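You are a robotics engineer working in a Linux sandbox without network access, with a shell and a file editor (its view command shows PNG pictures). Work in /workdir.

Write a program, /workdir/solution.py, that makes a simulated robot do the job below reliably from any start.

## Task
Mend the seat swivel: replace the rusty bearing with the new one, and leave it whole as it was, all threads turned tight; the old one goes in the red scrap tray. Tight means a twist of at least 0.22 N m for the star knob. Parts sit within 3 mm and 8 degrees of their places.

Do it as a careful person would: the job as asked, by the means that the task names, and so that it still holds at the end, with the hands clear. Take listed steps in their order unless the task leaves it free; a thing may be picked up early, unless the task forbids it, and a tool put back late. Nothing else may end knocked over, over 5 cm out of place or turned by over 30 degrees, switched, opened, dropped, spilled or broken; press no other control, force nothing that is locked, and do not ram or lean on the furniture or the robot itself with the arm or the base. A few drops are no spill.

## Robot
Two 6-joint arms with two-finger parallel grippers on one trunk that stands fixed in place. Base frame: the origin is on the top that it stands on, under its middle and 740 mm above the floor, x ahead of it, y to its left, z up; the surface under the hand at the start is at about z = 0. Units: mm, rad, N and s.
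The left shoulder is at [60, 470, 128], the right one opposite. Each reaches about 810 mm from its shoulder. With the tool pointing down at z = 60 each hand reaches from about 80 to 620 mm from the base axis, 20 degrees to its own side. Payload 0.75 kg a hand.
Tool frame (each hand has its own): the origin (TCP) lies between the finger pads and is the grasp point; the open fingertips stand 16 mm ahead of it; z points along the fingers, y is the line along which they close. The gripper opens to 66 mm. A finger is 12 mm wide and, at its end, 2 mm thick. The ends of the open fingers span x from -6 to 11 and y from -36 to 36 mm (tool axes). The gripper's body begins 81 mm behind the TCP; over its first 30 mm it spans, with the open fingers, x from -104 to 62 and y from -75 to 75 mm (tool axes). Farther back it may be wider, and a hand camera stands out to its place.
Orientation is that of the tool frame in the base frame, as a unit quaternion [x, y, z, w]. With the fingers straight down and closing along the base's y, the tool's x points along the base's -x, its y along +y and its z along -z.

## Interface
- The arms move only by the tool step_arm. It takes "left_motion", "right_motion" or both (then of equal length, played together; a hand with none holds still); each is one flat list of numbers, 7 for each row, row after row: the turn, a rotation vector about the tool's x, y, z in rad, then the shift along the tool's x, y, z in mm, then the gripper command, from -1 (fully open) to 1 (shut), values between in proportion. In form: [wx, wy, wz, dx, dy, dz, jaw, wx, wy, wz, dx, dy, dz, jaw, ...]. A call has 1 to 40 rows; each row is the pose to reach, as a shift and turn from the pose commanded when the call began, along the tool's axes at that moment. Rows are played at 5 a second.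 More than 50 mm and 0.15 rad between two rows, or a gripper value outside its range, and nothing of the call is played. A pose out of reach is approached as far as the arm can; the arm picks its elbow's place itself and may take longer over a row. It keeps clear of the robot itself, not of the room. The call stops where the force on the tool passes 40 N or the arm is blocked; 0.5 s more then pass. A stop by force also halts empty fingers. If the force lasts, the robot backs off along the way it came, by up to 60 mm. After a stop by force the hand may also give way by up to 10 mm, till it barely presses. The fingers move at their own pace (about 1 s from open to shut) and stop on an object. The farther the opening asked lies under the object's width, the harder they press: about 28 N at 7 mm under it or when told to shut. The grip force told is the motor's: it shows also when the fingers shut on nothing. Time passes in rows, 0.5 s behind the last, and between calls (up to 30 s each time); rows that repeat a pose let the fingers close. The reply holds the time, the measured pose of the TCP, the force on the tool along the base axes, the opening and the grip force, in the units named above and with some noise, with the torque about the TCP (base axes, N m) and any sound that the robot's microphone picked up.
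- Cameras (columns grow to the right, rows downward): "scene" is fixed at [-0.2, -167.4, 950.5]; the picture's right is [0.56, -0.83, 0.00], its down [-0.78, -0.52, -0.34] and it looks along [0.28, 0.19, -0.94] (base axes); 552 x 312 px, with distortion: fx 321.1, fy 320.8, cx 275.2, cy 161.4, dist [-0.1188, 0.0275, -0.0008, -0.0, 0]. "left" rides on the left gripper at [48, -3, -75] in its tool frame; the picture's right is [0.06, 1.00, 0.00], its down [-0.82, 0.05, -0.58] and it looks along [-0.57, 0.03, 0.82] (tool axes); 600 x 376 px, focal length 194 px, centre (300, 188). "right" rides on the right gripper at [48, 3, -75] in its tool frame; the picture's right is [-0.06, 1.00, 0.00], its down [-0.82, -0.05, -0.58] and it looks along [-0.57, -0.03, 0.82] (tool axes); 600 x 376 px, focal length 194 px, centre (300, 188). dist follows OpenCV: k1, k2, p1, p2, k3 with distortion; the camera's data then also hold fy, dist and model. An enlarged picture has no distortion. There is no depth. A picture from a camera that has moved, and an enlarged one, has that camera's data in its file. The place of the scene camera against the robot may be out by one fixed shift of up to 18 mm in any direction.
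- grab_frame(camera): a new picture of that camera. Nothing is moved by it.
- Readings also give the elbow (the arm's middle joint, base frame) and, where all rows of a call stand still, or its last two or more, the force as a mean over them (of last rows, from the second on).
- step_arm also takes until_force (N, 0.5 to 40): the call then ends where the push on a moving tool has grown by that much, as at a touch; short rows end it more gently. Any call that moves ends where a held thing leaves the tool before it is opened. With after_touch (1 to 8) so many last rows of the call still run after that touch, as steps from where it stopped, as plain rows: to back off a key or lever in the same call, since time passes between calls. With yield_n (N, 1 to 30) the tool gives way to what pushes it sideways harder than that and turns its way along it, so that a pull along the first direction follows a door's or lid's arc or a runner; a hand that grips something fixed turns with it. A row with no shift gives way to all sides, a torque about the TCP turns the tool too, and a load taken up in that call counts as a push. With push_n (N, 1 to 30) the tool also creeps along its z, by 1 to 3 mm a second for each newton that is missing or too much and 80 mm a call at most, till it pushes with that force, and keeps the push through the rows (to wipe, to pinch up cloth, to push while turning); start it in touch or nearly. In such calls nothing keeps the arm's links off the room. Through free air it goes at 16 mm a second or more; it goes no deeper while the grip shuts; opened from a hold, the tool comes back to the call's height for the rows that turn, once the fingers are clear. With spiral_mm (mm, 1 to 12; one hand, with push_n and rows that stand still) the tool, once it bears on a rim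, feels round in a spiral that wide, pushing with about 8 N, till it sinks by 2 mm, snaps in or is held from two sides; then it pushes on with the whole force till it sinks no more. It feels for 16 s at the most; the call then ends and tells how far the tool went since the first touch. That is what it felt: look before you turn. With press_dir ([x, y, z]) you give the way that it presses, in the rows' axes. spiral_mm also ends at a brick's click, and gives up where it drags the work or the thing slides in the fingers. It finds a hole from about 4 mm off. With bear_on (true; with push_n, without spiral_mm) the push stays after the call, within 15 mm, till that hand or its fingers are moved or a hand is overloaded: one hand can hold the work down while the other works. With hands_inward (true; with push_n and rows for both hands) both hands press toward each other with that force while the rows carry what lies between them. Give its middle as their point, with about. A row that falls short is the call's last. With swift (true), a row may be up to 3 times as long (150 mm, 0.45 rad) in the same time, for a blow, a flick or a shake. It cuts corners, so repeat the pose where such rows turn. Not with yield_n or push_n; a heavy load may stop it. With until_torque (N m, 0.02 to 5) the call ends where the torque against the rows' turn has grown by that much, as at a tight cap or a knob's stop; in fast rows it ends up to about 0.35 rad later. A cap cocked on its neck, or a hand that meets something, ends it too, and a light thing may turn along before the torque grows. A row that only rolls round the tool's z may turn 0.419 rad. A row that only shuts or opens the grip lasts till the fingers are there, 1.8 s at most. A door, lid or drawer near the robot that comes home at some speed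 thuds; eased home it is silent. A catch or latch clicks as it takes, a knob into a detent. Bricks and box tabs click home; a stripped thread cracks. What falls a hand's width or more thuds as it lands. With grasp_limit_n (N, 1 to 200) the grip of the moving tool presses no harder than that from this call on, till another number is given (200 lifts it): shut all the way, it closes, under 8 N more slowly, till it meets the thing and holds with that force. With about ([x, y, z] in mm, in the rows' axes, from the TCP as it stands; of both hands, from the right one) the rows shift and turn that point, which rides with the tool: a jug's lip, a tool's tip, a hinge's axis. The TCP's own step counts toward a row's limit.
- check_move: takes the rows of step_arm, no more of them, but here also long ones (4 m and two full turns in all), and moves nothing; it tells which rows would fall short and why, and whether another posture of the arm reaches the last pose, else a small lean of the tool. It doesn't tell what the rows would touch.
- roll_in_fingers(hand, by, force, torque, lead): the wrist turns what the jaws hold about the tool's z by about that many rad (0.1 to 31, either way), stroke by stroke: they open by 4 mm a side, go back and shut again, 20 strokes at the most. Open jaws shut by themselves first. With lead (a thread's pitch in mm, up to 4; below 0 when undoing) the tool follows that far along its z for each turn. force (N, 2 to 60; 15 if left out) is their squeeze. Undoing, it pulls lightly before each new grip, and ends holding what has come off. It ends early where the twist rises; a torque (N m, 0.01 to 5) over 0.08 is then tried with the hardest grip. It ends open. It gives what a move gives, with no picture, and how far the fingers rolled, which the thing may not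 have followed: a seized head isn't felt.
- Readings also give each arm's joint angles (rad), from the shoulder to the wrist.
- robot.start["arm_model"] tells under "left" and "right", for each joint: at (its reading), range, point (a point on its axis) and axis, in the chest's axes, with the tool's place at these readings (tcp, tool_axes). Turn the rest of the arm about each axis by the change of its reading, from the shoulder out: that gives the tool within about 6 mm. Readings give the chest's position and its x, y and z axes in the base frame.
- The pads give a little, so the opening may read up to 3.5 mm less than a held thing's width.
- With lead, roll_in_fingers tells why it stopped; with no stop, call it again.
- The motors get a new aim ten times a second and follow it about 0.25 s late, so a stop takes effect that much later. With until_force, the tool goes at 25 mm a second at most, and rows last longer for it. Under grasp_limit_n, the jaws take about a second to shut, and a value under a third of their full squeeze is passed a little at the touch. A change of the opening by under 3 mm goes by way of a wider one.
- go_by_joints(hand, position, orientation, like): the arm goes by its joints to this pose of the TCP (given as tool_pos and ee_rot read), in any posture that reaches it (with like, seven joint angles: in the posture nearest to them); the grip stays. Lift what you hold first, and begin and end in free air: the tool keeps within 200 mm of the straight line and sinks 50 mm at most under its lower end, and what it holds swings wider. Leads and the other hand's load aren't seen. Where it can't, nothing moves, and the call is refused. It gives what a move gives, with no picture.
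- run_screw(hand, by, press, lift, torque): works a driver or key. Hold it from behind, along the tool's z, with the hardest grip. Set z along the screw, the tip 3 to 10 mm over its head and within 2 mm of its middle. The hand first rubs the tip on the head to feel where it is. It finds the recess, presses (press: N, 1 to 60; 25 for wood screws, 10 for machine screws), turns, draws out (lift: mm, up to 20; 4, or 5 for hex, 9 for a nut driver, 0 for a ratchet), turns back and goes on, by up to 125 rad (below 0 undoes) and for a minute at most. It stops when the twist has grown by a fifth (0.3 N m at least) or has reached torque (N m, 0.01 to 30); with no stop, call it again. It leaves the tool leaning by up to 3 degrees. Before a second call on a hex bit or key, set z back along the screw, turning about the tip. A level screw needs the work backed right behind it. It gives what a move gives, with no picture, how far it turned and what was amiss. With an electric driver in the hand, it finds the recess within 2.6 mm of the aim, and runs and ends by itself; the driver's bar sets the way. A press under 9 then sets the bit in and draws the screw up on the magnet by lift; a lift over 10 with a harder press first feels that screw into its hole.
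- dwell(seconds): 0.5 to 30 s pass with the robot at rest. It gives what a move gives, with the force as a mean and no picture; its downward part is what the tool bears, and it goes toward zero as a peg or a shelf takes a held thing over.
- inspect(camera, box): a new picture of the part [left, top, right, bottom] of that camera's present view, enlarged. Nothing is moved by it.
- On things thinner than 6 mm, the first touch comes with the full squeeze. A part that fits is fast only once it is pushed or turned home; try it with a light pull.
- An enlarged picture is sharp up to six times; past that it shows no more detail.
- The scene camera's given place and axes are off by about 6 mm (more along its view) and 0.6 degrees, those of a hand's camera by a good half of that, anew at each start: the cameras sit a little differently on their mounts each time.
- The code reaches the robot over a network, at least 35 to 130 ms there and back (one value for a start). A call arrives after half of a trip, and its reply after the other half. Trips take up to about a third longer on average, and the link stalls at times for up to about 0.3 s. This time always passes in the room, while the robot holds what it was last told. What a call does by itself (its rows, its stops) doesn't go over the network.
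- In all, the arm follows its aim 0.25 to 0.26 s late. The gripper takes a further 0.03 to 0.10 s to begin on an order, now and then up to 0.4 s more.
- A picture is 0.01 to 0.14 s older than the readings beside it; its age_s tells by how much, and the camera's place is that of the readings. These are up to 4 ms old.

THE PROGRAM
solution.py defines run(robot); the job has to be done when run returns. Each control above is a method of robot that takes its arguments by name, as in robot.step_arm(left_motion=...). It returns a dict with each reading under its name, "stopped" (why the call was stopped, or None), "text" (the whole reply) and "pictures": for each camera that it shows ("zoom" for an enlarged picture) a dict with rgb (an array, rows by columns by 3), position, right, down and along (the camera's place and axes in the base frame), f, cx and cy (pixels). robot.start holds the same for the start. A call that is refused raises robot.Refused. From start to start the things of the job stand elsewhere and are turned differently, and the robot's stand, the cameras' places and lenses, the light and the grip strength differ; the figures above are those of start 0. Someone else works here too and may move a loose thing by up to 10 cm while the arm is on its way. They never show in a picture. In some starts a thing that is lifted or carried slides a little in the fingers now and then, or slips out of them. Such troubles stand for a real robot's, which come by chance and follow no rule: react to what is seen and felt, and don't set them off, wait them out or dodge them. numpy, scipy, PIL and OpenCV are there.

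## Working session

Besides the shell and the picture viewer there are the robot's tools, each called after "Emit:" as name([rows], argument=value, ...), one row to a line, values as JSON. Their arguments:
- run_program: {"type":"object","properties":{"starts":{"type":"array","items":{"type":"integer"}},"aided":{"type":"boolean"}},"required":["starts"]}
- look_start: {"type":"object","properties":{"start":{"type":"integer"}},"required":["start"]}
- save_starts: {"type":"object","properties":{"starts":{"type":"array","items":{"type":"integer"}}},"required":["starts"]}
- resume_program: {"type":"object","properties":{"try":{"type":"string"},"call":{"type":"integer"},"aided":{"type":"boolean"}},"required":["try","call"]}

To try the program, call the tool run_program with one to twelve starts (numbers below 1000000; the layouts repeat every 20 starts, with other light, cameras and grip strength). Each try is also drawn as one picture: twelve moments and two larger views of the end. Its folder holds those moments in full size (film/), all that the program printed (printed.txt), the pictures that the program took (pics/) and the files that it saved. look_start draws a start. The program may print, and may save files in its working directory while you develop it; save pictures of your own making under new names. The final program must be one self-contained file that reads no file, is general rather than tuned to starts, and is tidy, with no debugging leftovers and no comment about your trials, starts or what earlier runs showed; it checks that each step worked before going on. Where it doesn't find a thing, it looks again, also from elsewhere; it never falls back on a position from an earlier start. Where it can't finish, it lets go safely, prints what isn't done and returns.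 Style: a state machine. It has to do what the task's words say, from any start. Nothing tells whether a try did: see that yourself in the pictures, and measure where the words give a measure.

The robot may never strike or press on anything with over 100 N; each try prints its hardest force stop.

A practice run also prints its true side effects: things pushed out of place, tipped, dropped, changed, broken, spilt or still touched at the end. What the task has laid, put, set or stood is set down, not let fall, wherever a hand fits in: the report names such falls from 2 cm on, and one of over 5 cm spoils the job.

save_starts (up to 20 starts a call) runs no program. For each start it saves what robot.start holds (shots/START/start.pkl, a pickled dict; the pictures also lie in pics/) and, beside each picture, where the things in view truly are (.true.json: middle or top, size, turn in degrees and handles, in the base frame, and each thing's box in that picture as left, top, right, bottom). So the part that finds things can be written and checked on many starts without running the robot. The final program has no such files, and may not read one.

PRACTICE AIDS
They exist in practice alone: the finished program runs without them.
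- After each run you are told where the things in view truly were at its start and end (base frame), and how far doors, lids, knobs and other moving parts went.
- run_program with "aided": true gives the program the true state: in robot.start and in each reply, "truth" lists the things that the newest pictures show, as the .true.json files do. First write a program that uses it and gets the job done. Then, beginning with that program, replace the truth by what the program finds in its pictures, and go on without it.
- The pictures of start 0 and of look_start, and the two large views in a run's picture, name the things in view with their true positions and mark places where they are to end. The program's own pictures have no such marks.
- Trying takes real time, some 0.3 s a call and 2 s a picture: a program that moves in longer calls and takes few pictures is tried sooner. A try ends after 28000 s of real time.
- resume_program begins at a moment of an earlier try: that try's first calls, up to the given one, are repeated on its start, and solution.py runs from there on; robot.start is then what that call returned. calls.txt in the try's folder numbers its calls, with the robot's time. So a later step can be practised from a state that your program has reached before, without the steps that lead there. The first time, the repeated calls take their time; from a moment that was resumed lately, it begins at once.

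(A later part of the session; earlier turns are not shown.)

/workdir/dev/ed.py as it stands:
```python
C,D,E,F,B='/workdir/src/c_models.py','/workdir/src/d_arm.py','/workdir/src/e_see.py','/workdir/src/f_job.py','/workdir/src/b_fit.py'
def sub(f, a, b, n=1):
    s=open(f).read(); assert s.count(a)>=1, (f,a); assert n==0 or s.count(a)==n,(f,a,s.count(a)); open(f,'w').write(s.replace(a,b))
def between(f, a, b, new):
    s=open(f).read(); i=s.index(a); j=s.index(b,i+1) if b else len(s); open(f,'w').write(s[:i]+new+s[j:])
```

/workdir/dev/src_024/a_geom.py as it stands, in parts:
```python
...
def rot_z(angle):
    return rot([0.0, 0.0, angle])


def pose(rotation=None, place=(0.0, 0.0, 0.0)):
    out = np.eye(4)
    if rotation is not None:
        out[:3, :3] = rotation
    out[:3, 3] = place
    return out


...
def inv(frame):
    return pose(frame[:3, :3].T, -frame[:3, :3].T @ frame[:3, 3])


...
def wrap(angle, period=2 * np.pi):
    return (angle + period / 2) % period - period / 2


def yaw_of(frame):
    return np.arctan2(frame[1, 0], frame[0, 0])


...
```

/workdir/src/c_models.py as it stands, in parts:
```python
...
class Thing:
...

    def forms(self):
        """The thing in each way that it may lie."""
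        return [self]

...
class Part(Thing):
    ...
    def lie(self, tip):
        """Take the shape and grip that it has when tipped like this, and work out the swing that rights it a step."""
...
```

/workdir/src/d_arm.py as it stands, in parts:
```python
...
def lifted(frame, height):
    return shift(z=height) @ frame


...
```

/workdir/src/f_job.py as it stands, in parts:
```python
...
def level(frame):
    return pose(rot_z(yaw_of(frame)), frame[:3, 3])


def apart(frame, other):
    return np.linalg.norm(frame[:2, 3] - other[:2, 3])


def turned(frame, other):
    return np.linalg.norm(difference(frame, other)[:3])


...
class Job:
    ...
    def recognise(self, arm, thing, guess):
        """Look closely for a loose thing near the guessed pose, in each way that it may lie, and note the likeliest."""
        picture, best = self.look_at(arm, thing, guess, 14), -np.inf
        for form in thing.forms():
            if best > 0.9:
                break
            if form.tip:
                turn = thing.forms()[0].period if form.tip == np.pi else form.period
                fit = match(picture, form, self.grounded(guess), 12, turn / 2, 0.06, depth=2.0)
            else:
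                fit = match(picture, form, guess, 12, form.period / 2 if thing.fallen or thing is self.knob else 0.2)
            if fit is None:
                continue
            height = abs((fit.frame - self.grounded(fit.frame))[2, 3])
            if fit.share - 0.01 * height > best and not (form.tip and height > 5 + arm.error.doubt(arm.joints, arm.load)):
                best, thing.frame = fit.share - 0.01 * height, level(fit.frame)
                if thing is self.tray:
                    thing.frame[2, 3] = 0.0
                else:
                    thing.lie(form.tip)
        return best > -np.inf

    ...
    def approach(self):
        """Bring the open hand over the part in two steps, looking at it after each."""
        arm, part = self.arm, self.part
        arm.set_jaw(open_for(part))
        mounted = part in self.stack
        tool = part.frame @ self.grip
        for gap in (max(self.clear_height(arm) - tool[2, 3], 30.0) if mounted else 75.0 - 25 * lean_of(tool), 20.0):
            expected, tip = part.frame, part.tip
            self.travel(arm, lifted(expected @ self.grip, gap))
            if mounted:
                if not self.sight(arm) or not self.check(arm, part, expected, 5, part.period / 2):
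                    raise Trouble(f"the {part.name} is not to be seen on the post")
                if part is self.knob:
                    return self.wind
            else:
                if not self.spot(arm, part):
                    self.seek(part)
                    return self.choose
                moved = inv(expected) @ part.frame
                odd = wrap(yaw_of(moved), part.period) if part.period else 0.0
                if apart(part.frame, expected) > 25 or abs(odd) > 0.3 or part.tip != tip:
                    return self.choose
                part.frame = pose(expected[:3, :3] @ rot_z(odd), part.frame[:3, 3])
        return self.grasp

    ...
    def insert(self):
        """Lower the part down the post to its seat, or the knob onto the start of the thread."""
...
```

```bash
cd /workdir && python - <<'EOF'
import sys; sys.path.insert(0,'dev')
from ed import *
sub(F,'''                best, thing.frame = fit.share - 0.01 * height, level(fit.frame)
                if thing is self.tray:
                    thing.frame[2, 3] = 0.0
                else:
                    thing.lie(form.tip)
''','''                best = fit.share - 0.01 * height
                if thing is self.tray:
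                    thing.move_to(lifted(fit.frame, -fit.frame[2, 3]))
                else:
                    thing.lie(form.tip).move_to(fit.frame)
''')
sub(F,'''                moved = inv(expected) @ part.frame
                odd = wrap(yaw_of(moved), part.period) if part.period else 0.0
                if apart(part.frame, expected) > 25 or abs(odd) > 0.3 or part.tip != tip:
                    return self.choose
                part.frame = pose(expected[:3, :3] @ rot_z(odd), part.frame[:3, 3])
''','''                if apart(part.frame, expected) > 25 or turned(part.frame, expected) > 0.3 or part.tip != tip:
                    return self.choose
''')
sub(C,'''    def forms(self):
        """The thing in each way that it may lie."""
''','''    def move_to(self, frame):
        """Note that it stands level at this pose; of the turns that look alike, at the one nearest to its last."""
        last = yaw_of(frame if self.frame is None else self.frame)
        self.frame = pose(rot_z(last + (wrap(yaw_of(frame) - last, self.period) if self.period else 0.0)), frame[:3, 3])

    def forms(self):
        """The thing in each way that it may lie."""
''')
EOF
grep -n "level(" src/*.py; awk -F'[][]' '$2>=190 && $2<=225' runs/024_start41/say.txt | grep -v "see stand\|lower" | cut -c1-180;  awk -F'[][]' '$2>=350 && $2<=395' runs/024_start43/say.txt | grep -v "see stand" | cut -c1-180
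```

```text
src/f_job.py:15:def level(frame):
src/f_job.py:137:            part.frame = level(fit.frame)
src/f_job.py:251:        part.frame = level(arm.tool @ self.held)
src/f_job.py:577:        part.frame = level(arm.tool @ self.held)
[192]   see spider 348/354=0.98 z 136.9 tint [0.21 0.1 ] off [ 0.5  -0.46  0.2 ] [-0.54 -0.02 -0.38]
[193] sight right innov [ 0.42 -0.01  0.08] [ 0.11 -1.36 -0.26] left [-0.01 -1.12  0.21] J6 -0.71
[193] STATE carry spider table right t 277.2
[193] aim spider table 0.0 [ 175. -160.    0.]
[195]   >> step_arm {} stopped in row 7 (right hand): the held thing left the tool; the commanded pose is now the measured one | heard: thud | stopped in row 7 (right hand): the he
[195] PRINT Setback: the arm was stopped
[195] STATE recover spider table right t 282.9
[198] STATE take_stock spider table right t 287.3
[199]   see spider 473/500=0.95 z 2.8 tint [0.16 0.04] off [-0.26 -2.    2.81] [-0.51  0.11  0.2 ]
[199] STATE choose spider table right t 287.3
[199] plan rusty bearing tray strain 23.1 right (np.float64(0.14), np.float64(0.0))
[199] STATE approach rusty bearing tray right t 287.3
[202] sight right innov [ 0.02  0.01 -0.13] [-0.37  0.26  0.32] left [-0.05  0.03  0.2 ] J6 -0.09
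[203]   see rusty bearing 303/313=0.97 z 55.8 tint [0.57 0.5 ] off [ 0.58  0.15 -0.17] [-0.18  0.15 -0.  ]
[205] sight right innov [0.14 0.14 0.1 ] [ 0.    0.47 -0.05] left [ 0.    0.04 -0.  ] J6 -0.08
[206]   see rusty bearing 304/339=0.90 z 56.3 tint [0.57 0.51] off [0.05 0.08 0.45] [-0.25  0.14  0.  ]
[206] STATE grasp rusty bearing tray right t 298.6
[212] settle 5 [-0.16  0.1   0.17] [ 0.67 -0.17 -1.26] push 7.9
[213] shut rusty bearing 51.5 [-0.    0.46 -1.27]
[213] STATE lift rusty bearing tray right t 311.4
[216]   see rusty bearing 177/254=0.70 z 138.0 tint [0.58 0.52] off [ 0.82  0.51 -1.95] [ 4.21 -2.67  0.  ]
[216]   see rusty bearing 177/254=0.70 z 138.0 tint [0.58 0.52] off [ 0.82  0.51 -1.96] [ 4.23 -2.68  0.  ]
[216] PRINT Setback: the rusty bearing has shifted in the fingers
[216] STATE recover rusty bearing tray right t 315.0
[216] STATE carry rusty bearing tray right t 315.0
[216] aim rusty bearing tray 18.5 [ 362.81 -238.81    4.  ]
[219]   see rusty bearing 242/257=0.94 z 103.1 tint [0.58 0.5 ] off [ 0.36 -0.28 -0.56] [-0.15  0.14  0.  ]
[220]   see scrap tray 176/190=0.93 z 3.7 tint [0.89 0.08] off [-1.38 -1.01  3.66] [ 0.14  0.05 -0.48]
[220] STATE lay rusty bearing tray right t 319.6
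[350]   see brass collar 182/190=0.96 z 28.9 tint [0.32 1.45] off [ 5.34  2.59 -0.17] [ 0.85  0.22 -0.  ]
[350] STATE carry brass collar post left t 449.7
[350] held brass collar slide 0.8 z -0.1 tilt 0.015
[350] aim brass collar post 0.0 [347.04   0.68 101.  ]
[354]   see brass collar 188/191=0.98 z 140.7 tint [0.33 1.43] off [-0.06  0.17  0.14] [ 0.26  0.05 -0.  ]
[354] STATE line_up brass collar post left t 456.7
[355] sight left innov [-0.09 -0.01 -0.09] [-0.11  0.09 -0.14] left [-0.08  0.13 -0.1 ] J6 0.0
[361] settle 6 [0.14 0.03 0.02] [ 0.19  0.43 -0.87] push 11.2
[362]   see brass collar 185/191=0.97 z 125.3 tint [0.32 1.46] off [-0.02  0.16  0.21] [ 0.11 -0.2  -0.  ]
[363] sight left innov [ 0.03 -0.02 -0.06] [-0.07 -0.01  0.2 ] left [-0.04 -0.02  0.17] J6 0.01
[363] STATE insert brass collar post left t 468.8
[364]   lower 24.1 [0.45 0.16] push 9.6 -0.1 [  7.2 -12.5   1.5]
[365]   lower 21.1 [-0.39 -0.41] push 8.5 0.0 [ 6.9 -9.9  1.5]
[366]   lower 19.8 [-1.66 -0.52] push 11.2 2.5 [  6.4 -11.2   4. ]
[367]   lower 19.8 [-1.08 -1.39] push 12.4 4.2 [  6.1 -10.3   5.8]
[368]   lower 19.7 [-0.98 -1.38] push 12.1 4.4 [ 6.3 -8.7  6.2]
[369]   see brass collar 185/191=0.97 z 120.7 tint [0.33 1.52] off [0.   0.04 0.03] [ 0.07 -0.   -0.  ]
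[369] inserted brass collar over rest 19.7 [-0.98 -1.38]
[369] PRINT Setback: the brass collar does not go down the post
[369] STATE recover brass collar post left t 473.9
[371] STATE carry brass collar post left t 476.2
[371] held brass collar slide 1.1 z 0.3 tilt 0.022
[371] aim brass collar post 0.0 [347.04   0.68 101.  ]
[373]   see brass collar 183/190=0.96 z 139.3 tint [0.33 1.53] off [-0.   -0.17 -0.19] [-0.15  0.22 -0.  ]
[373] STATE line_up brass collar post left t 477.1
[374] sight left innov [-0.09 -0.26  0.14] [0.44 0.16 0.19] left [-0.31  0.26  0.15] J6 0.01
[377] settle 3 [-0.13 -0.09 -0.06] [ 0.27  0.08 -0.82] push 6.3
[378]   see brass collar 187/191=0.98 z 125.3 tint [0.32 1.46] off [0.   0.12 0.15] [ 0.05 -0.18 -0.  ]
[379] sight left innov [-0.04  0.03 -0.01] [-1.07  0.16 -0.06] left [-0.54  0.07 -0.05] J6 0.01
[379] STATE insert brass collar post left t 483.3
[380]   lower 22.3 [-0.55  0.27] push 6.4 0.0 [ 4.1 -6.   2.8]
[381]   lower 21.7 [-1.14 -0.22] push 0.7 -0.5 [-0.5  1.3  2. ]
[382]   lower 19.5 [-0.82 -0.33] push -1.3 -0.7 [-1.3  3.1  1.2]
[383]   lower 18.3 [-0.13 -0.22] push 4.1 1.0 [ 2.3 -1.8  3.2]
[384]   lower 15.2 [-0.24 -0.41] push 3.8 1.1 [ 1.3 -1.4  3.5]
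[385]   lower 12.0 [-0.35 -0.4 ] push 4.3 0.9 [ 1.2 -2.3  3.5]
[386]   lower 3.5 [ 0.22 -0.88] push 4.6 0.6 [ 1.6 -2.5  3.4]
[387]   lower 1.1 [ 0.21 -0.67] push 4.4 1.2 [ 0.8 -1.6  4. ]
[388]   lower -0.2 [ 0.51 -0.75] push 9.8 6.4 [ 0.9 -2.   9.2]
[389]   lower -0.3 [ 0.64 -0.85] push 15.4 10.7 [ 2.  -3.9 13.5]
[389] inserted brass collar over rest -0.3 [ 0.64 -0.85]
[390]   eased 9.2 [ 1.8 -2.4  7.8] 118.6
[394] sight left innov [ 0.03  0.04 -0.06] [-0.12 -0.03 -0.03] left [ 0.03 -0.04 -0.03] J6 0.02
[395]   see brass collar 275/284=0.97 z 100.5 tint [0.34 1.44] off [-0.05 -1.1  -0.51] [ 0.16 -0.06  0.  ]
[395] seated brass collar [  0.23  -1.08 100.49] 14.451214014230334
[395] STATE choose brass collar post left t 498.8
[395] plan star knob post strain 23.0 right (np.float64(0.0), np.float64(-0.19))
[395] STATE approach star knob post right t 498.8
```

```bash
cd /workdir && ls && wc -l src/* && cat dev/build.py
```

```text
dev
pics
runs
shots
solution.py
src
start0
v
   81 src/a_geom.py
  227 src/b_fit.py
  207 src/c_models.py
  350 src/d_arm.py
  114 src/e_see.py
  710 src/f_job.py
 1689 total
"""build.py final | dev [stop=N] [resume=RUN:CALL] [extra=FILE]"""
import sys, glob, pickle, base64, zlib
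src = ''.join(open(f).read() for f in sorted(glob.glob('/workdir/src/*.py')))
opt = dict(a.split('=') for a in sys.argv[2:])
if sys.argv[1] == 'final':
    src = ''.join(l for l in src.splitlines(True) if not l.rstrip().endswith('# dev'))
else:
    src += open('/workdir/dev/dbg.py').read()
    if 'stop' in opt: src += f"STOP_AFTER = {opt['stop']}\n"
    if 'resume' in opt:
        r, n = opt['resume'].split(':')
        blob = pickle.load(open(glob.glob(f'/workdir/runs/{r}*/log.pkl')[0], 'rb'))['snap'][int(n)]
        src += f"import base64, zlib\nSNAP = ({n}, zlib.decompress(base64.b64decode({base64.b64encode(zlib.compress(blob))!r})))\n"
    if 'extra' in opt: src += open(opt['extra']).read()
open(opt.get('out', '/workdir/solution.py'), 'w').write(src)
print(len(src.splitlines()), 'lines')
```

```bash
cd /workdir && cat src/a_geom.py src/b_fit.py
```

```text
from copy import copy

import cv2
import numpy as np
from scipy.linalg import block_diag
from scipy.spatial import cKDTree
from scipy.spatial.transform import Rotation

# ---------------------------------------------------------------- geometry

DOWN = np.diag([-1.0, 1.0, -1.0])
UP = np.array([0.0, 0.0, 1.0])


def rot(vector):
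    return Rotation.from_rotvec(vector).as_matrix()


def rotvec(matrix):
    return Rotation.from_matrix(matrix[:3, :3]).as_rotvec()


def rot_z(angle):
    return rot([0.0, 0.0, angle])


def pose(rotation=None, place=(0.0, 0.0, 0.0)):
    out = np.eye(4)
    if rotation is not None:
        out[:3, :3] = rotation
    out[:3, 3] = place
    return out


def shift(x=0.0, y=0.0, z=0.0):
    return pose(None, (x, y, z))


def inv(frame):
    return pose(frame[:3, :3].T, -frame[:3, :3].T @ frame[:3, 3])


def apply(frame, points):
    return np.asarray(points, float) @ frame[:3, :3].T + frame[:3, 3]


def unit(vector):
    return vector / np.maximum(np.linalg.norm(vector, axis=-1, keepdims=True), 1e-9)


def wrap(angle, period=2 * np.pi):
    return (angle + period / 2) % period - period / 2


def yaw_of(frame):
    return np.arctan2(frame[1, 0], frame[0, 0])


def ring(radius, z, count=48, centre=(0.0, 0.0)):
    turn = np.arange(count) * 2 * np.pi / count
    return np.c_[centre[0] + radius * np.cos(turn), centre[1] + radius * np.sin(turn), np.full(count, float(z))]


def drum(radius, low, high):
    return np.r_[ring(radius, low), ring(radius, high)]


def block(xs, ys, zs, round_off=0.0):
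    """Points whose convex hull is a box with rounded edges."""
    inset = np.array([round_off, -round_off])
    corners = np.array([[x, y, z] for x in xs + inset for y in ys + inset for z in zs + inset])
    if not round_off:
        return corners
    steps = (-1.0, -0.414, 0.0, 0.414, 1.0)
    ways = unit(np.array([[x, y, z] for x in steps for y in steps for z in steps if max(abs(x), abs(y), abs(z)) == 1]))
    middle = corners.mean(0)
    return np.concatenate([c + round_off * ways[(ways * (c - middle) >= 0).all(1)] for c in corners])


def star(points, count, first=0.0):
    return [points @ rot_z(first + 2 * np.pi * k / count).T for k in range(count)]


# ---------------------------------------------------------------- pictures and edge fitting

class Picture:
    """A hand camera's picture, with the camera's pose as the arm reads it."""

    def __init__(self, data):
        self.rgb = cv2.GaussianBlur(np.asarray(data["rgb"], np.float32), (0, 0), 0.7)
        self.height, self.width = self.rgb.shape[:2]
        self.f = float(data["f"])
        self.centre = np.array([data["cx"], data["cy"]], float) - 0.5
        axes = np.array([data["right"], data["down"], data["along"]], float).T
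        self.read = pose(Rotation.from_matrix(axes).as_matrix(), data["position"])
        self.white, self.camera, self.hand = np.ones(3, np.float32), self.read, []

    def project(self, points):
        return self.centre + self.f * points[..., :2] / np.maximum(points[..., 2:], 5.0)

    def rays(self, pixels):
        flat = (np.asarray(pixels, float) - self.centre) / self.f
        return np.concatenate([flat, np.ones(flat.shape[:-1] + (1,))], -1)

    def sample(self, pixels, image=None):
        pixels = np.asarray(pixels, np.float32)
        return cv2.remap(self.rgb if image is None else image, pixels[..., 0], pixels[..., 1],
                         cv2.INTER_LINEAR, borderMode=cv2.BORDER_REPLICATE)

    def inside(self, pixels, margin=3):
        return ((pixels >= margin) & (pixels < [self.width - margin, self.height - margin])).all(-1)

    def mask(self, bodies, grow=0):
        """Pixels that convex bodies, given in the camera's frame, cover."""
        out = np.zeros((self.height, self.width), np.uint8)
        for body in bodies:
            if body[:, 2].max() > 5.0:
                flat = np.clip(self.project(body), -8000, 8000)
                cv2.fillConvexPoly(out, cv2.convexHull(np.round(flat).astype(np.int32)), 1)
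        if grow >= 1:
            out = (cv2.distanceTransform(1 - out, cv2.DIST_L2, 3) <= grow).astype(np.uint8)
        return out

    def covered(self, pixels, mask):
        cols = np.clip(np.round(pixels[..., 0]).astype(int), 0, self.width - 1)
        rows = np.clip(np.round(pixels[..., 1]).astype(int), 0, self.height - 1)
        return mask[rows, cols] > 0


class Edge:
    """An outline of a model: the silhouette of a convex body, or a rim (a closed line that is seen whole).

    Going outward across it the colour `channel` falls (with no channel, the colour merely changes) by about
    `contrast` or more. It is not looked for where one of the bodies `hidden_by` lies in the same line of sight.
    """

    def __init__(self, points, channel=None, contrast=6.0, hidden_by=(), within=None, side=0, where=None, pure=False):
        self.points, self.channel, self.contrast = points, channel, contrast
        self.hidden_by, self.within, self.side, self.where, self.pure = hidden_by, within, side, where, pure

    def trace(self, picture, frame, spacing):
        """Points along the outline in the camera's frame, and their outward normals in the picture."""
        points = apply(frame, self.points)
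        if points[:, 2].min() < 10.0:
            return np.zeros((0, 3)), np.zeros((0, 2))
        flat = picture.project(points)
        order = cv2.convexHull(flat.astype(np.float32), returnPoints=False)[:, 0]
        order = np.r_[order, order[0]]
        runs = np.diff(flat[order], axis=0)
        length = np.r_[0.0, np.cumsum(np.linalg.norm(runs, axis=1) + 1e-6)]
        count = int(np.clip(length[-1] / spacing, 16, 600))
        at = (np.arange(count) + 0.5) * length[-1] / count
        k = np.searchsorted(length, at) - 1
        share = ((at - length[k]) / (length[k + 1] - length[k]))[:, None]
        traced = points[order[k]] * (1 - share) + points[order[k + 1]] * share
        normals = unit(np.c_[runs[k, 1], -runs[k, 0]])
        pixels = picture.project(traced)
        normals *= np.sign(((pixels - flat.mean(0)) * normals).sum(1))[:, None]
        keep = picture.inside(pixels)
        if len(self.hidden_by):
            hiding = picture.mask([apply(frame, body) for body in self.hidden_by])
            keep &= ~picture.covered(pixels + 2.5 * normals, hiding)
        if self.within is not None:
            keep &= picture.covered(pixels + 4 * normals, picture.mask([apply(frame, self.within)]))
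        if self.where is not None:
            keep &= self.where(apply(inv(frame), traced))
        if self.side:
            upward = picture.project(traced + frame[:3, 2]) - pixels
            keep &= self.side * (unit(upward) * normals).sum(1) > 0.1
        return traced[keep], normals[keep]

    def response(self, picture, pixels, normals, reach):
        """How strong an edge lies at each whole pixel step along the normals, in units of the contrast."""
        steps = np.arange(-reach - 3, reach + 4)
        line = pixels[:, None] + steps[None, :, None] * normals[:, None]
        across = 1.5 * np.c_[-normals[:, 1], normals[:, 0]][:, None]
        colour = sum(picture.sample(line + k * across) for k in (-1, 0, 1)) / 3 * picture.white
        fall = colour[:, 2:-4] - colour[:, 4:-2]
        if self.channel is None:
            strength = np.linalg.norm(fall, axis=2) / np.sqrt(3)
        else:
            strength = np.maximum(fall @ np.asarray(self.channel, np.float32), 0.0)
        allowed = picture.inside(line[:, 3:-3], 2)
        if self.pure:
            level = colour @ np.asarray(self.channel, np.float32)
            allowed &= level[:, 6:] < 0.3 * level[:, :-6]
        return strength / self.contrast, allowed


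class Fit:
    """A fitted pose: how much of the outline was found, and the covariance of its turn and shift."""

    def __init__(self, frame, found=0, sought=0, covariance=None, marks=()):
        self.frame, self.found, self.sought, self.marks = frame, found, sought, marks
        self.share = found / max(sought, 1)
        self.covariance = np.eye(6) * 1e6 if covariance is None else covariance

    def merit(self):
        return self.found - 0.3 * (self.sought - self.found)


def nudge(frame, step):
    """The frame after a turn about its own origin and a shift, both along its own axes."""
    return frame @ pose(rot(step[:3]), step[3:])


def edge_peaks(picture, edges, frame, blind, reach, spacing):
    """For points along the outlines: how they move with the pose, and the likeliest edges near each."""
    rows = []
    for edge in edges:
        points, normals = edge.trace(picture, frame, spacing)
        pixels = picture.project(points)
        if blind is not None:
            seen = ~picture.covered(pixels, blind)
            points, normals, pixels = points[seen], normals[seen], pixels[seen]
        if not len(points):
            continue
        strength, allowed = edge.response(picture, pixels, normals, reach)
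        before, here, after = strength[:, :-2], strength[:, 1:-1], strength[:, 2:]
        peak = (here > before) & (here >= after) & (here > 0.4) & allowed[:, 1:-1]
        offset = np.arange(-reach + 1, reach) + 0.5 * (after - before) / np.maximum(2 * here - before - after, 1e-6)
        worth = np.where(peak, here / (here + 1.0), 0.0)
        if blind is not None:
            worth *= ~picture.covered(pixels[:, None] + np.where(peak, offset, 0.0)[..., None] * normals[:, None], blind)
        pull = np.c_[normals, -(normals * points[:, :2]).sum(1) / points[:, 2]] * (picture.f / points[:, 2:])
        pull = pull @ frame[:3, :3]
        rows.append((np.c_[np.cross(apply(inv(frame), points), pull), pull], np.where(peak, offset, 0.0), worth, pixels))
    return [np.concatenate(column) for column in zip(*rows)] if rows else None


def fit_pose(picture, edges, guess, doubt, blind=None, reach=12, spacing=5.0, start=None):
    """Pull a model's outlines onto the picture's edges.

    `guess` is the model's pose in the camera's frame and `doubt` how far off it may be: three turns (rad) and three
    shifts (mm) along its own axes. The search begins `reach` pixels wide and narrows down.
    """
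    frame = guess if start is None else start
    belief = np.diag(1.0 / np.square(doubt))
    width = float(reach)
    for last in (False,) * 4 + (True,):
        peaks = edge_peaks(picture, edges, frame, blind, int(max(width, 4)) + 2, spacing)
        if peaks is None:
            return Fit(frame)
        slopes, offsets, worth, pixels = peaks
        strayed = np.r_[rotvec(inv(guess) @ frame), (inv(guess) @ frame)[:3, 3]]
        step = np.zeros(6)
        for _ in range(4):
            sigma = max(width / 2, 0.9)
            miss = offsets - (slopes @ step)[:, None]
            liking = worth ** 3 * np.exp(-0.5 * (miss / sigma) ** 2)
            best = np.arange(len(miss)), liking.argmax(1)
            weight = liking[best] / (liking[best] + 0.05) / (1 + (miss[best] / sigma) ** 2) / (3 * sigma ** 2)
            normal = slopes.T @ (slopes * weight[:, None]) + belief
            step = np.linalg.solve(normal, slopes.T @ (weight * offsets[best]) - belief @ strayed)
            width *= (1.8 / max(reach, 1.8)) ** (1 / 13)
        frame = nudge(frame, step)
        if last:
            hit = (np.abs(miss[best]) < 1.3) & (worth[best] > 0)
            return Fit(frame, int(hit.sum()), len(hit), np.linalg.inv(normal), (pixels, hit, miss[best]))


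def grid(*spans):
    """All steps (three turns, three shifts) made of the given values; a number stands for itself alone."""
    return np.stack(np.meshgrid(*[np.atleast_1d(span) for span in spans], indexing="ij"), -1).reshape(-1, 6).astype(float)


def span(extent, step):
    return np.linspace(-extent, extent, 2 * int(np.ceil(extent / step)) + 1)


def search(picture, edges, guess, steps, blind=None, blur=2.0, keep=3):
    """The few poses, out of the guess nudged by each step, whose outlines agree best with the picture."""
    soft = cv2.GaussianBlur(picture.rgb, (0, 0), blur / 2) * picture.white
    turns = guess[:3, :3] @ Rotation.from_rotvec(steps[:, :3]).as_matrix()
    places = apply(guess, steps[:, 3:])
    score = np.zeros(len(steps))
    for edge in edges:
        points, normals = edge.trace(picture, guess, 3.0 * blur)
        if not len(points):
            continue
        local = apply(inv(guess), points).astype(np.float32)
        image = soft if edge.channel is None else soft @ np.asarray(edge.channel, np.float32)
        for k in range(0, len(steps), 4000):
            some = slice(k, k + 4000)
            pixels = picture.project(local @ turns[some].transpose(0, 2, 1) + places[some, None])
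            fall = picture.sample(pixels - blur * normals, image) - picture.sample(pixels + blur * normals, image)
            strength = (np.linalg.norm(fall, axis=2) / np.sqrt(3) if edge.channel is None else fall) / edge.contrast
            worth = strength / (np.abs(strength) + 2.0)
            unseen = ~picture.inside(pixels) if blind is None else ~picture.inside(pixels) | picture.covered(pixels, blind)
            score[some] += np.where(unseen, 0.15, worth).sum(1)
    corners = apply(guess, np.concatenate([edge.points[::max(1, len(edge.points) // 8)] for edge in edges]))
    chosen, outlines = [], []
    for k in np.argsort(-score)[:60]:
        frame = nudge(guess, steps[k])
        outline = picture.project(apply(frame @ inv(guess), corners))
        if all(np.abs(outline - other).max() > 3 * blur for other in outlines):
            chosen.append(frame)
            outlines.append(outline)
        if len(chosen) == keep:
            break
    return chosen


def locate(picture, edges, guess, doubt, steps, blind=None, blur=2.0, keep=3, spacing=4.0):
    """Search coarsely, refine the best few poses and return the one with the most outline found."""
    fits = [fit_pose(picture, edges, guess, doubt, blind, int(2 * blur + 2), spacing, start)
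            for start in search(picture, edges, guess, steps, blind, blur, keep)]
    return max(fits, key=Fit.merit)
```

```bash
cd /workdir && cat src/c_models.py
```

```text
# ---------------------------------------------------------------- shapes of the things (mm, origin under their axis)

GREENER = np.array([-0.7, 1.0, -0.3])
REDDER = np.array([1.0, -0.6, -0.4])
DARKER = np.full(3, -1 / 3)
SHANK_TOP = 101.0
POST_TOP = 121.0
THREAD_START = 117.7
TRAY_FLOOR = 4.0

PLATE = block([-60, 60], [-75, 75], [1.8, 19.0], 2.6)
PLATE_TOP = block([-58, 58], [-73, 73], [18.9, 19.0])
FOOT = block([-44.9, 44.9], [-44.9, 44.9], [19.0, 25.0], 3.0)
PEDESTAL = drum(22.2, 25, 56)
RIBS = star(np.array([[x, y, z] for x, z in ((20, 25), (43, 25), (20, 50)) for y in (-3, 3)], float), 4)
BOLTS = star(drum(6, 25, 29) + [34, 34, 0], 4)
SHANK = np.r_[drum(7.03, 56, SHANK_TOP - 1), ring(6.03, SHANK_TOP)]
SHANK_END = drum(7.03, SHANK_TOP - 3, SHANK_TOP)
STUD = np.r_[drum(3.95, SHANK_TOP, POST_TOP - 1.5), ring(3.05, POST_TOP)]
KNOB_UNDERSIDE = [ring(8.8, 0), ring(4.0, 0)]
TRUNK = np.r_[drum(52, 0, 70), ring(45, 140)]
PADS = shift(2.5, 0.0, 10.0)
HAND_CORNERS = np.array([[9.0, 0, 16], [-6, 0, 16], [63, 0, -68], [-104, 0, -81]])


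def finger_bodies(opening):
    one = np.array([[8.9, 0, 16], [-0.8, 0, 16], [8.9, 2, 16], [-0.8, 2, 16],
                    [19.4, 5.7, -40], [-21.2, 5.7, -40], [19.4, 29.5, -40], [-21.2, 29.5, -40]]) + [0, opening / 2, 0]
    return [one, one * [1, -1, 1]]


def finger_roots(opening):
    one = block([-24, 17], [6, 75], [-56, -22]) + [0, opening / 2, 0]
    return [one, one * [1, -1, 1]]


def finger_edges(opening):
    return [Edge(body, DARKER, 8, where=lambda points: points[:, 2] > -12) for body in finger_bodies(opening)]


def hand_room(points, opening):
    """About how far (mm) the nearest of some points, given in the tool's frame, keeps from the hand."""
    x, y, height = points[:, 0], np.abs(points[:, 1]), 16.0 - points[:, 2]
    fingers = np.max([-height, y - np.minimum(opening / 2 + 2 + 0.8 * height, 78), x - 9 - 0.25 * height,
                      -1 - 0.4 * height - x], axis=0)
    body = np.max([np.where(x > 20, 70, 92) - height, y - 78, x - 70, -108 - x], axis=0)
    return min(fingers.min(), body.min())


def skin(body):
    """Points all round a convex body, at its top and half way up."""
    corners = cv2.convexHull(body[:, :2].astype(np.float32))[:, 0]
    line = np.concatenate([np.linspace(a, b, int(np.linalg.norm(b - a) / 6) + 1, endpoint=False)
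                           for a, b in zip(corners, np.roll(corners, -1, 0))])
    return np.concatenate([np.c_[line, np.full(len(line), z)] for z in (body[:, 2].max(), body[:, 2].mean())])


STAND_POINTS = np.concatenate([skin(body) for body in [PLATE, FOOT, PEDESTAL, SHANK, STUD] + BOLTS])
CLEAR_AREA = skin(block([-600, 165], [-480, 395], [0, 85]))[::3]


class Thing:
    """A loose thing: its colour and shape, and its pose when it was last seen.

    `tints` bounds the logarithms of its red over green and of its green over blue. A picture must show the share
    `proof` of its outlines.
    """

    def __init__(self, name, tints, shape, proof=0.78):
        self.name, self.tints, self.proof = name, np.array(tints), proof
        self.frame, self.tip, self.fallen = None, 0.0, False
        self.take_shape(*shape)

    def take_shape(self, bodies, holes, edges, level, period):
        """`level` is the height of the outline that it is known by from above, and `period` the turn after which it
        looks the same (0 if it is round)."""
        self.bodies, self.holes, self.edges, self.level, self.period = bodies, holes, edges, level, period
        self.points = np.concatenate([skin(body) for body in bodies] + bodies)
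        self.radius = np.linalg.norm(self.points[:, :2], axis=1).max()
        self.height = self.points[:, 2].max()

    def move_to(self, frame):
        """Note that it stands level at this pose; of the turns that look alike, at the one nearest to its last."""
        last = yaw_of(frame if self.frame is None else self.frame)
        self.frame = pose(rot_z(last + (wrap(yaw_of(frame) - last, self.period) if self.period else 0.0)), frame[:3, 3])

    def forms(self):
        """The thing in each way that it may lie."""
        return [self]

    def plan(self, yaw, cell):
        """Its shape from above, as a mask with rows along x."""
        half = int(self.radius / cell) + 4
        out = np.zeros((2 * half + 1, 2 * half + 1), np.uint8)
        for shapes, value in ((self.bodies, 255), (self.holes, 0)):
            for shape in shapes:
                corners = np.round(16 * ((shape @ rot_z(yaw).T)[:, 1::-1] / cell + half)).astype(np.int32)
                cv2.fillConvexPoly(out, cv2.convexHull(corners), value, cv2.LINE_AA, 4)
        return out.astype(np.float32)

    def has_colour(self, colours):
        colours = np.maximum(colours, 4.0)
        tint = np.log(colours[..., :2] / colours[..., 1:])
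        return ((tint > self.tints[:, 0]) & (tint < self.tints[:, 1])).all(-1)


class Part(Thing):
    """A part of the swivel. It belongs on the post at the height `seat`, and is a close fit from the height `entry` down.

    The fingers pinch it `pinch` above its underside, where it is `width` wide, leaning by one of `leans` to gain
    reach; `load` is about its weight (kg). Once it has fallen it may lie tipped by one of the angles `falls`, and is
    then pinched at its point `waist`.
    """

    def __init__(self, name, tints, shape, seat, entry, pinch, width, load, leans=(0.14, 0.25, 0.36), falls=(), waist=None):
        super().__init__(name, tints, shape)
        self.seat, self.entry, self.pinch, self.width, self.load = seat, entry, pinch, width, load
        self.leans, self.falls, self.waist = leans, falls, waist
        self.upright = shape, pinch, leans, self.proof
        self.next_tip, self.righting = 0.0, np.eye(4)

    def forms(self):
        return [copy(self).lie(tip) for tip in (0.0,) + self.falls * self.fallen]

    def placed(self, tip):
        """The upright part's pose when it lies tipped like this, with its waist over the origin."""
        turn, points = rot([0.0, tip, 0.0]), np.concatenate(self.upright[0][0])
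        return pose(turn, (-(turn @ self.waist)[0] if tip else 0.0, 0.0, -(points @ turn[2]).min()))

    def lie(self, tip):
        """Take the shape and grip that it has when tipped like this, and work out the swing that rights it a step."""
        shape, self.pinch, self.leans, self.proof = self.upright
        self.tip, self.next_tip = tip, np.pi / 2 if tip == np.pi else 0.0
        if tip:
            placed, swing = self.placed(tip), tip - self.next_tip
            bodies = [apply(placed, body) for body in shape[0]]
            rims = [Edge(apply(placed, rim), None, 4) for rim in KNOB_UNDERSIDE if tip == np.pi]
            shape = bodies, [], silhouette(bodies) + rims, 20.0, 2 * np.pi if shape[-1] else np.pi
            self.pinch, self.proof = max(apply(placed, self.waist)[2], 12.0), 0.7
            self.leans = 0.0, 0.25, -0.25, 0.555 * swing, -0.445 * swing
            self.righting = placed @ inv(self.placed(self.next_tip))
        self.take_shape(*shape)
        return self


def silhouette(bodies):
    return [Edge(body, None, 5, [other for other in bodies if other is not body]) for body in bodies]


def make_knob():
    """The star knob. After a fall it may lie on its hub and two lobes, on two lobes alone, or upside down."""
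    quarter = np.linspace(0, np.pi / 2, 4)
    lobe = []
    for z, way in ((13.97, -1), (22.52, 1)):
        for slope in quarter:
            radius, height = 2.27 + 1.53 * np.cos(slope), z + way * 1.53 * np.sin(slope)
            lobe += [[16.84 + radius * np.cos(turn), 1.19 + radius * np.sin(turn), height] for turn in quarter]
            lobe.append([0.0, 2.28 + radius, height])
    bodies = star(np.r_[lobe, np.multiply(lobe, [1, -1, 1])], 5, np.pi) + [drum(8.8, 0, 15)]
    return Part("star knob", ((-0.35, 0.15), (-0.4, 0.15)), (bodies, [], silhouette(bodies), 20.0, 2 * np.pi / 5),
                seat=109.5, entry=POST_TOP, pinch=13.0, width=39.5, load=0.05,
                leans=(0.0,), falls=(0.96, np.pi / 2, np.pi), waist=(-4.0, 0.0, 17.0))


def make_disc(name, tints, width, height, bore, **handling):
    """A disc with a bore. After a fall it may stand on its edge."""
    body, hole = drum(width / 2, 0, height), ring(bore, height)
    edges = [Edge(ring(width / 2, height, 96), None, 4), Edge(hole, None, 4), Edge(body, None, 4, side=-1)]
    return Part(name, tints, ([body], [hole], edges, height, 0.0), width=width,
                falls=(np.pi / 2,), waist=(0.0, 0.0, height / 2), **handling)


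def make_bearing(name, tints):
    return make_disc(name, tints, 52.0, 16.0, 7.6, seat=56.0, entry=SHANK_TOP, pinch=10.0, load=0.3)


def make_collar():
    tints = ((-0.25, 0.6), (0.3, 3.0))
    return make_disc("brass collar", tints, 30.0, 9.0, 4.53, seat=SHANK_TOP, entry=POST_TOP, pinch=7.8, load=0.05)


def make_spider():
    hub, bore = drum(20, 0, 28), ring(7.57, 28)
    arms = star(block([10, 85], [-10.95, 10.95], [2, 11.93], 0.5), 4, np.pi / 4)
    holes = star(ring(3.57, 11.93, 24, (73, 0)), 4, np.pi / 4)
    edges = [Edge(ring(20, 28, 96), None, 3), Edge(bore, None, 3)] + [Edge(line, None, 4, [hub]) for line in arms + holes]
    return Part("spider", ((0.06, 0.5), (-0.15, 0.35)), ([hub] + arms, [bore] + holes, edges, 12.0, np.pi / 2),
                seat=72.0, entry=SHANK_TOP, pinch=20.0, width=40.0, load=0.4)


def make_tray():
    body = block([-65, 65], [-55, 55], [0, 30], 3.0)
    return Thing("scrap tray", ((0.5, 3.0), (-0.4, 0.36)), ([body], [], [Edge(body, REDDER, 12)], 25.0, np.pi), 0.66)


def stand_edges(on_post):
    """The outlines of the stand, less what the bodies on its post hide."""
    above = [PEDESTAL, SHANK, STUD] + RIBS + BOLTS + on_post
    top = max(body[:, 2].max() for body in on_post + [PEDESTAL])
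    edges = [Edge(PLATE, GREENER, 5, above + [FOOT], pure=True), Edge(FOOT, -GREENER, 5, above, within=PLATE_TOP)]
    if top < SHANK_TOP - 10:
        edges.append(Edge(SHANK, None, 5, [STUD], where=lambda points: points[:, 2] > top + 5))
    if top < POST_TOP - 5:
        edges.append(Edge(STUD, None, 5, where=lambda points: points[:, 2] > max(top, SHANK_TOP) + 4))
    return edges
```

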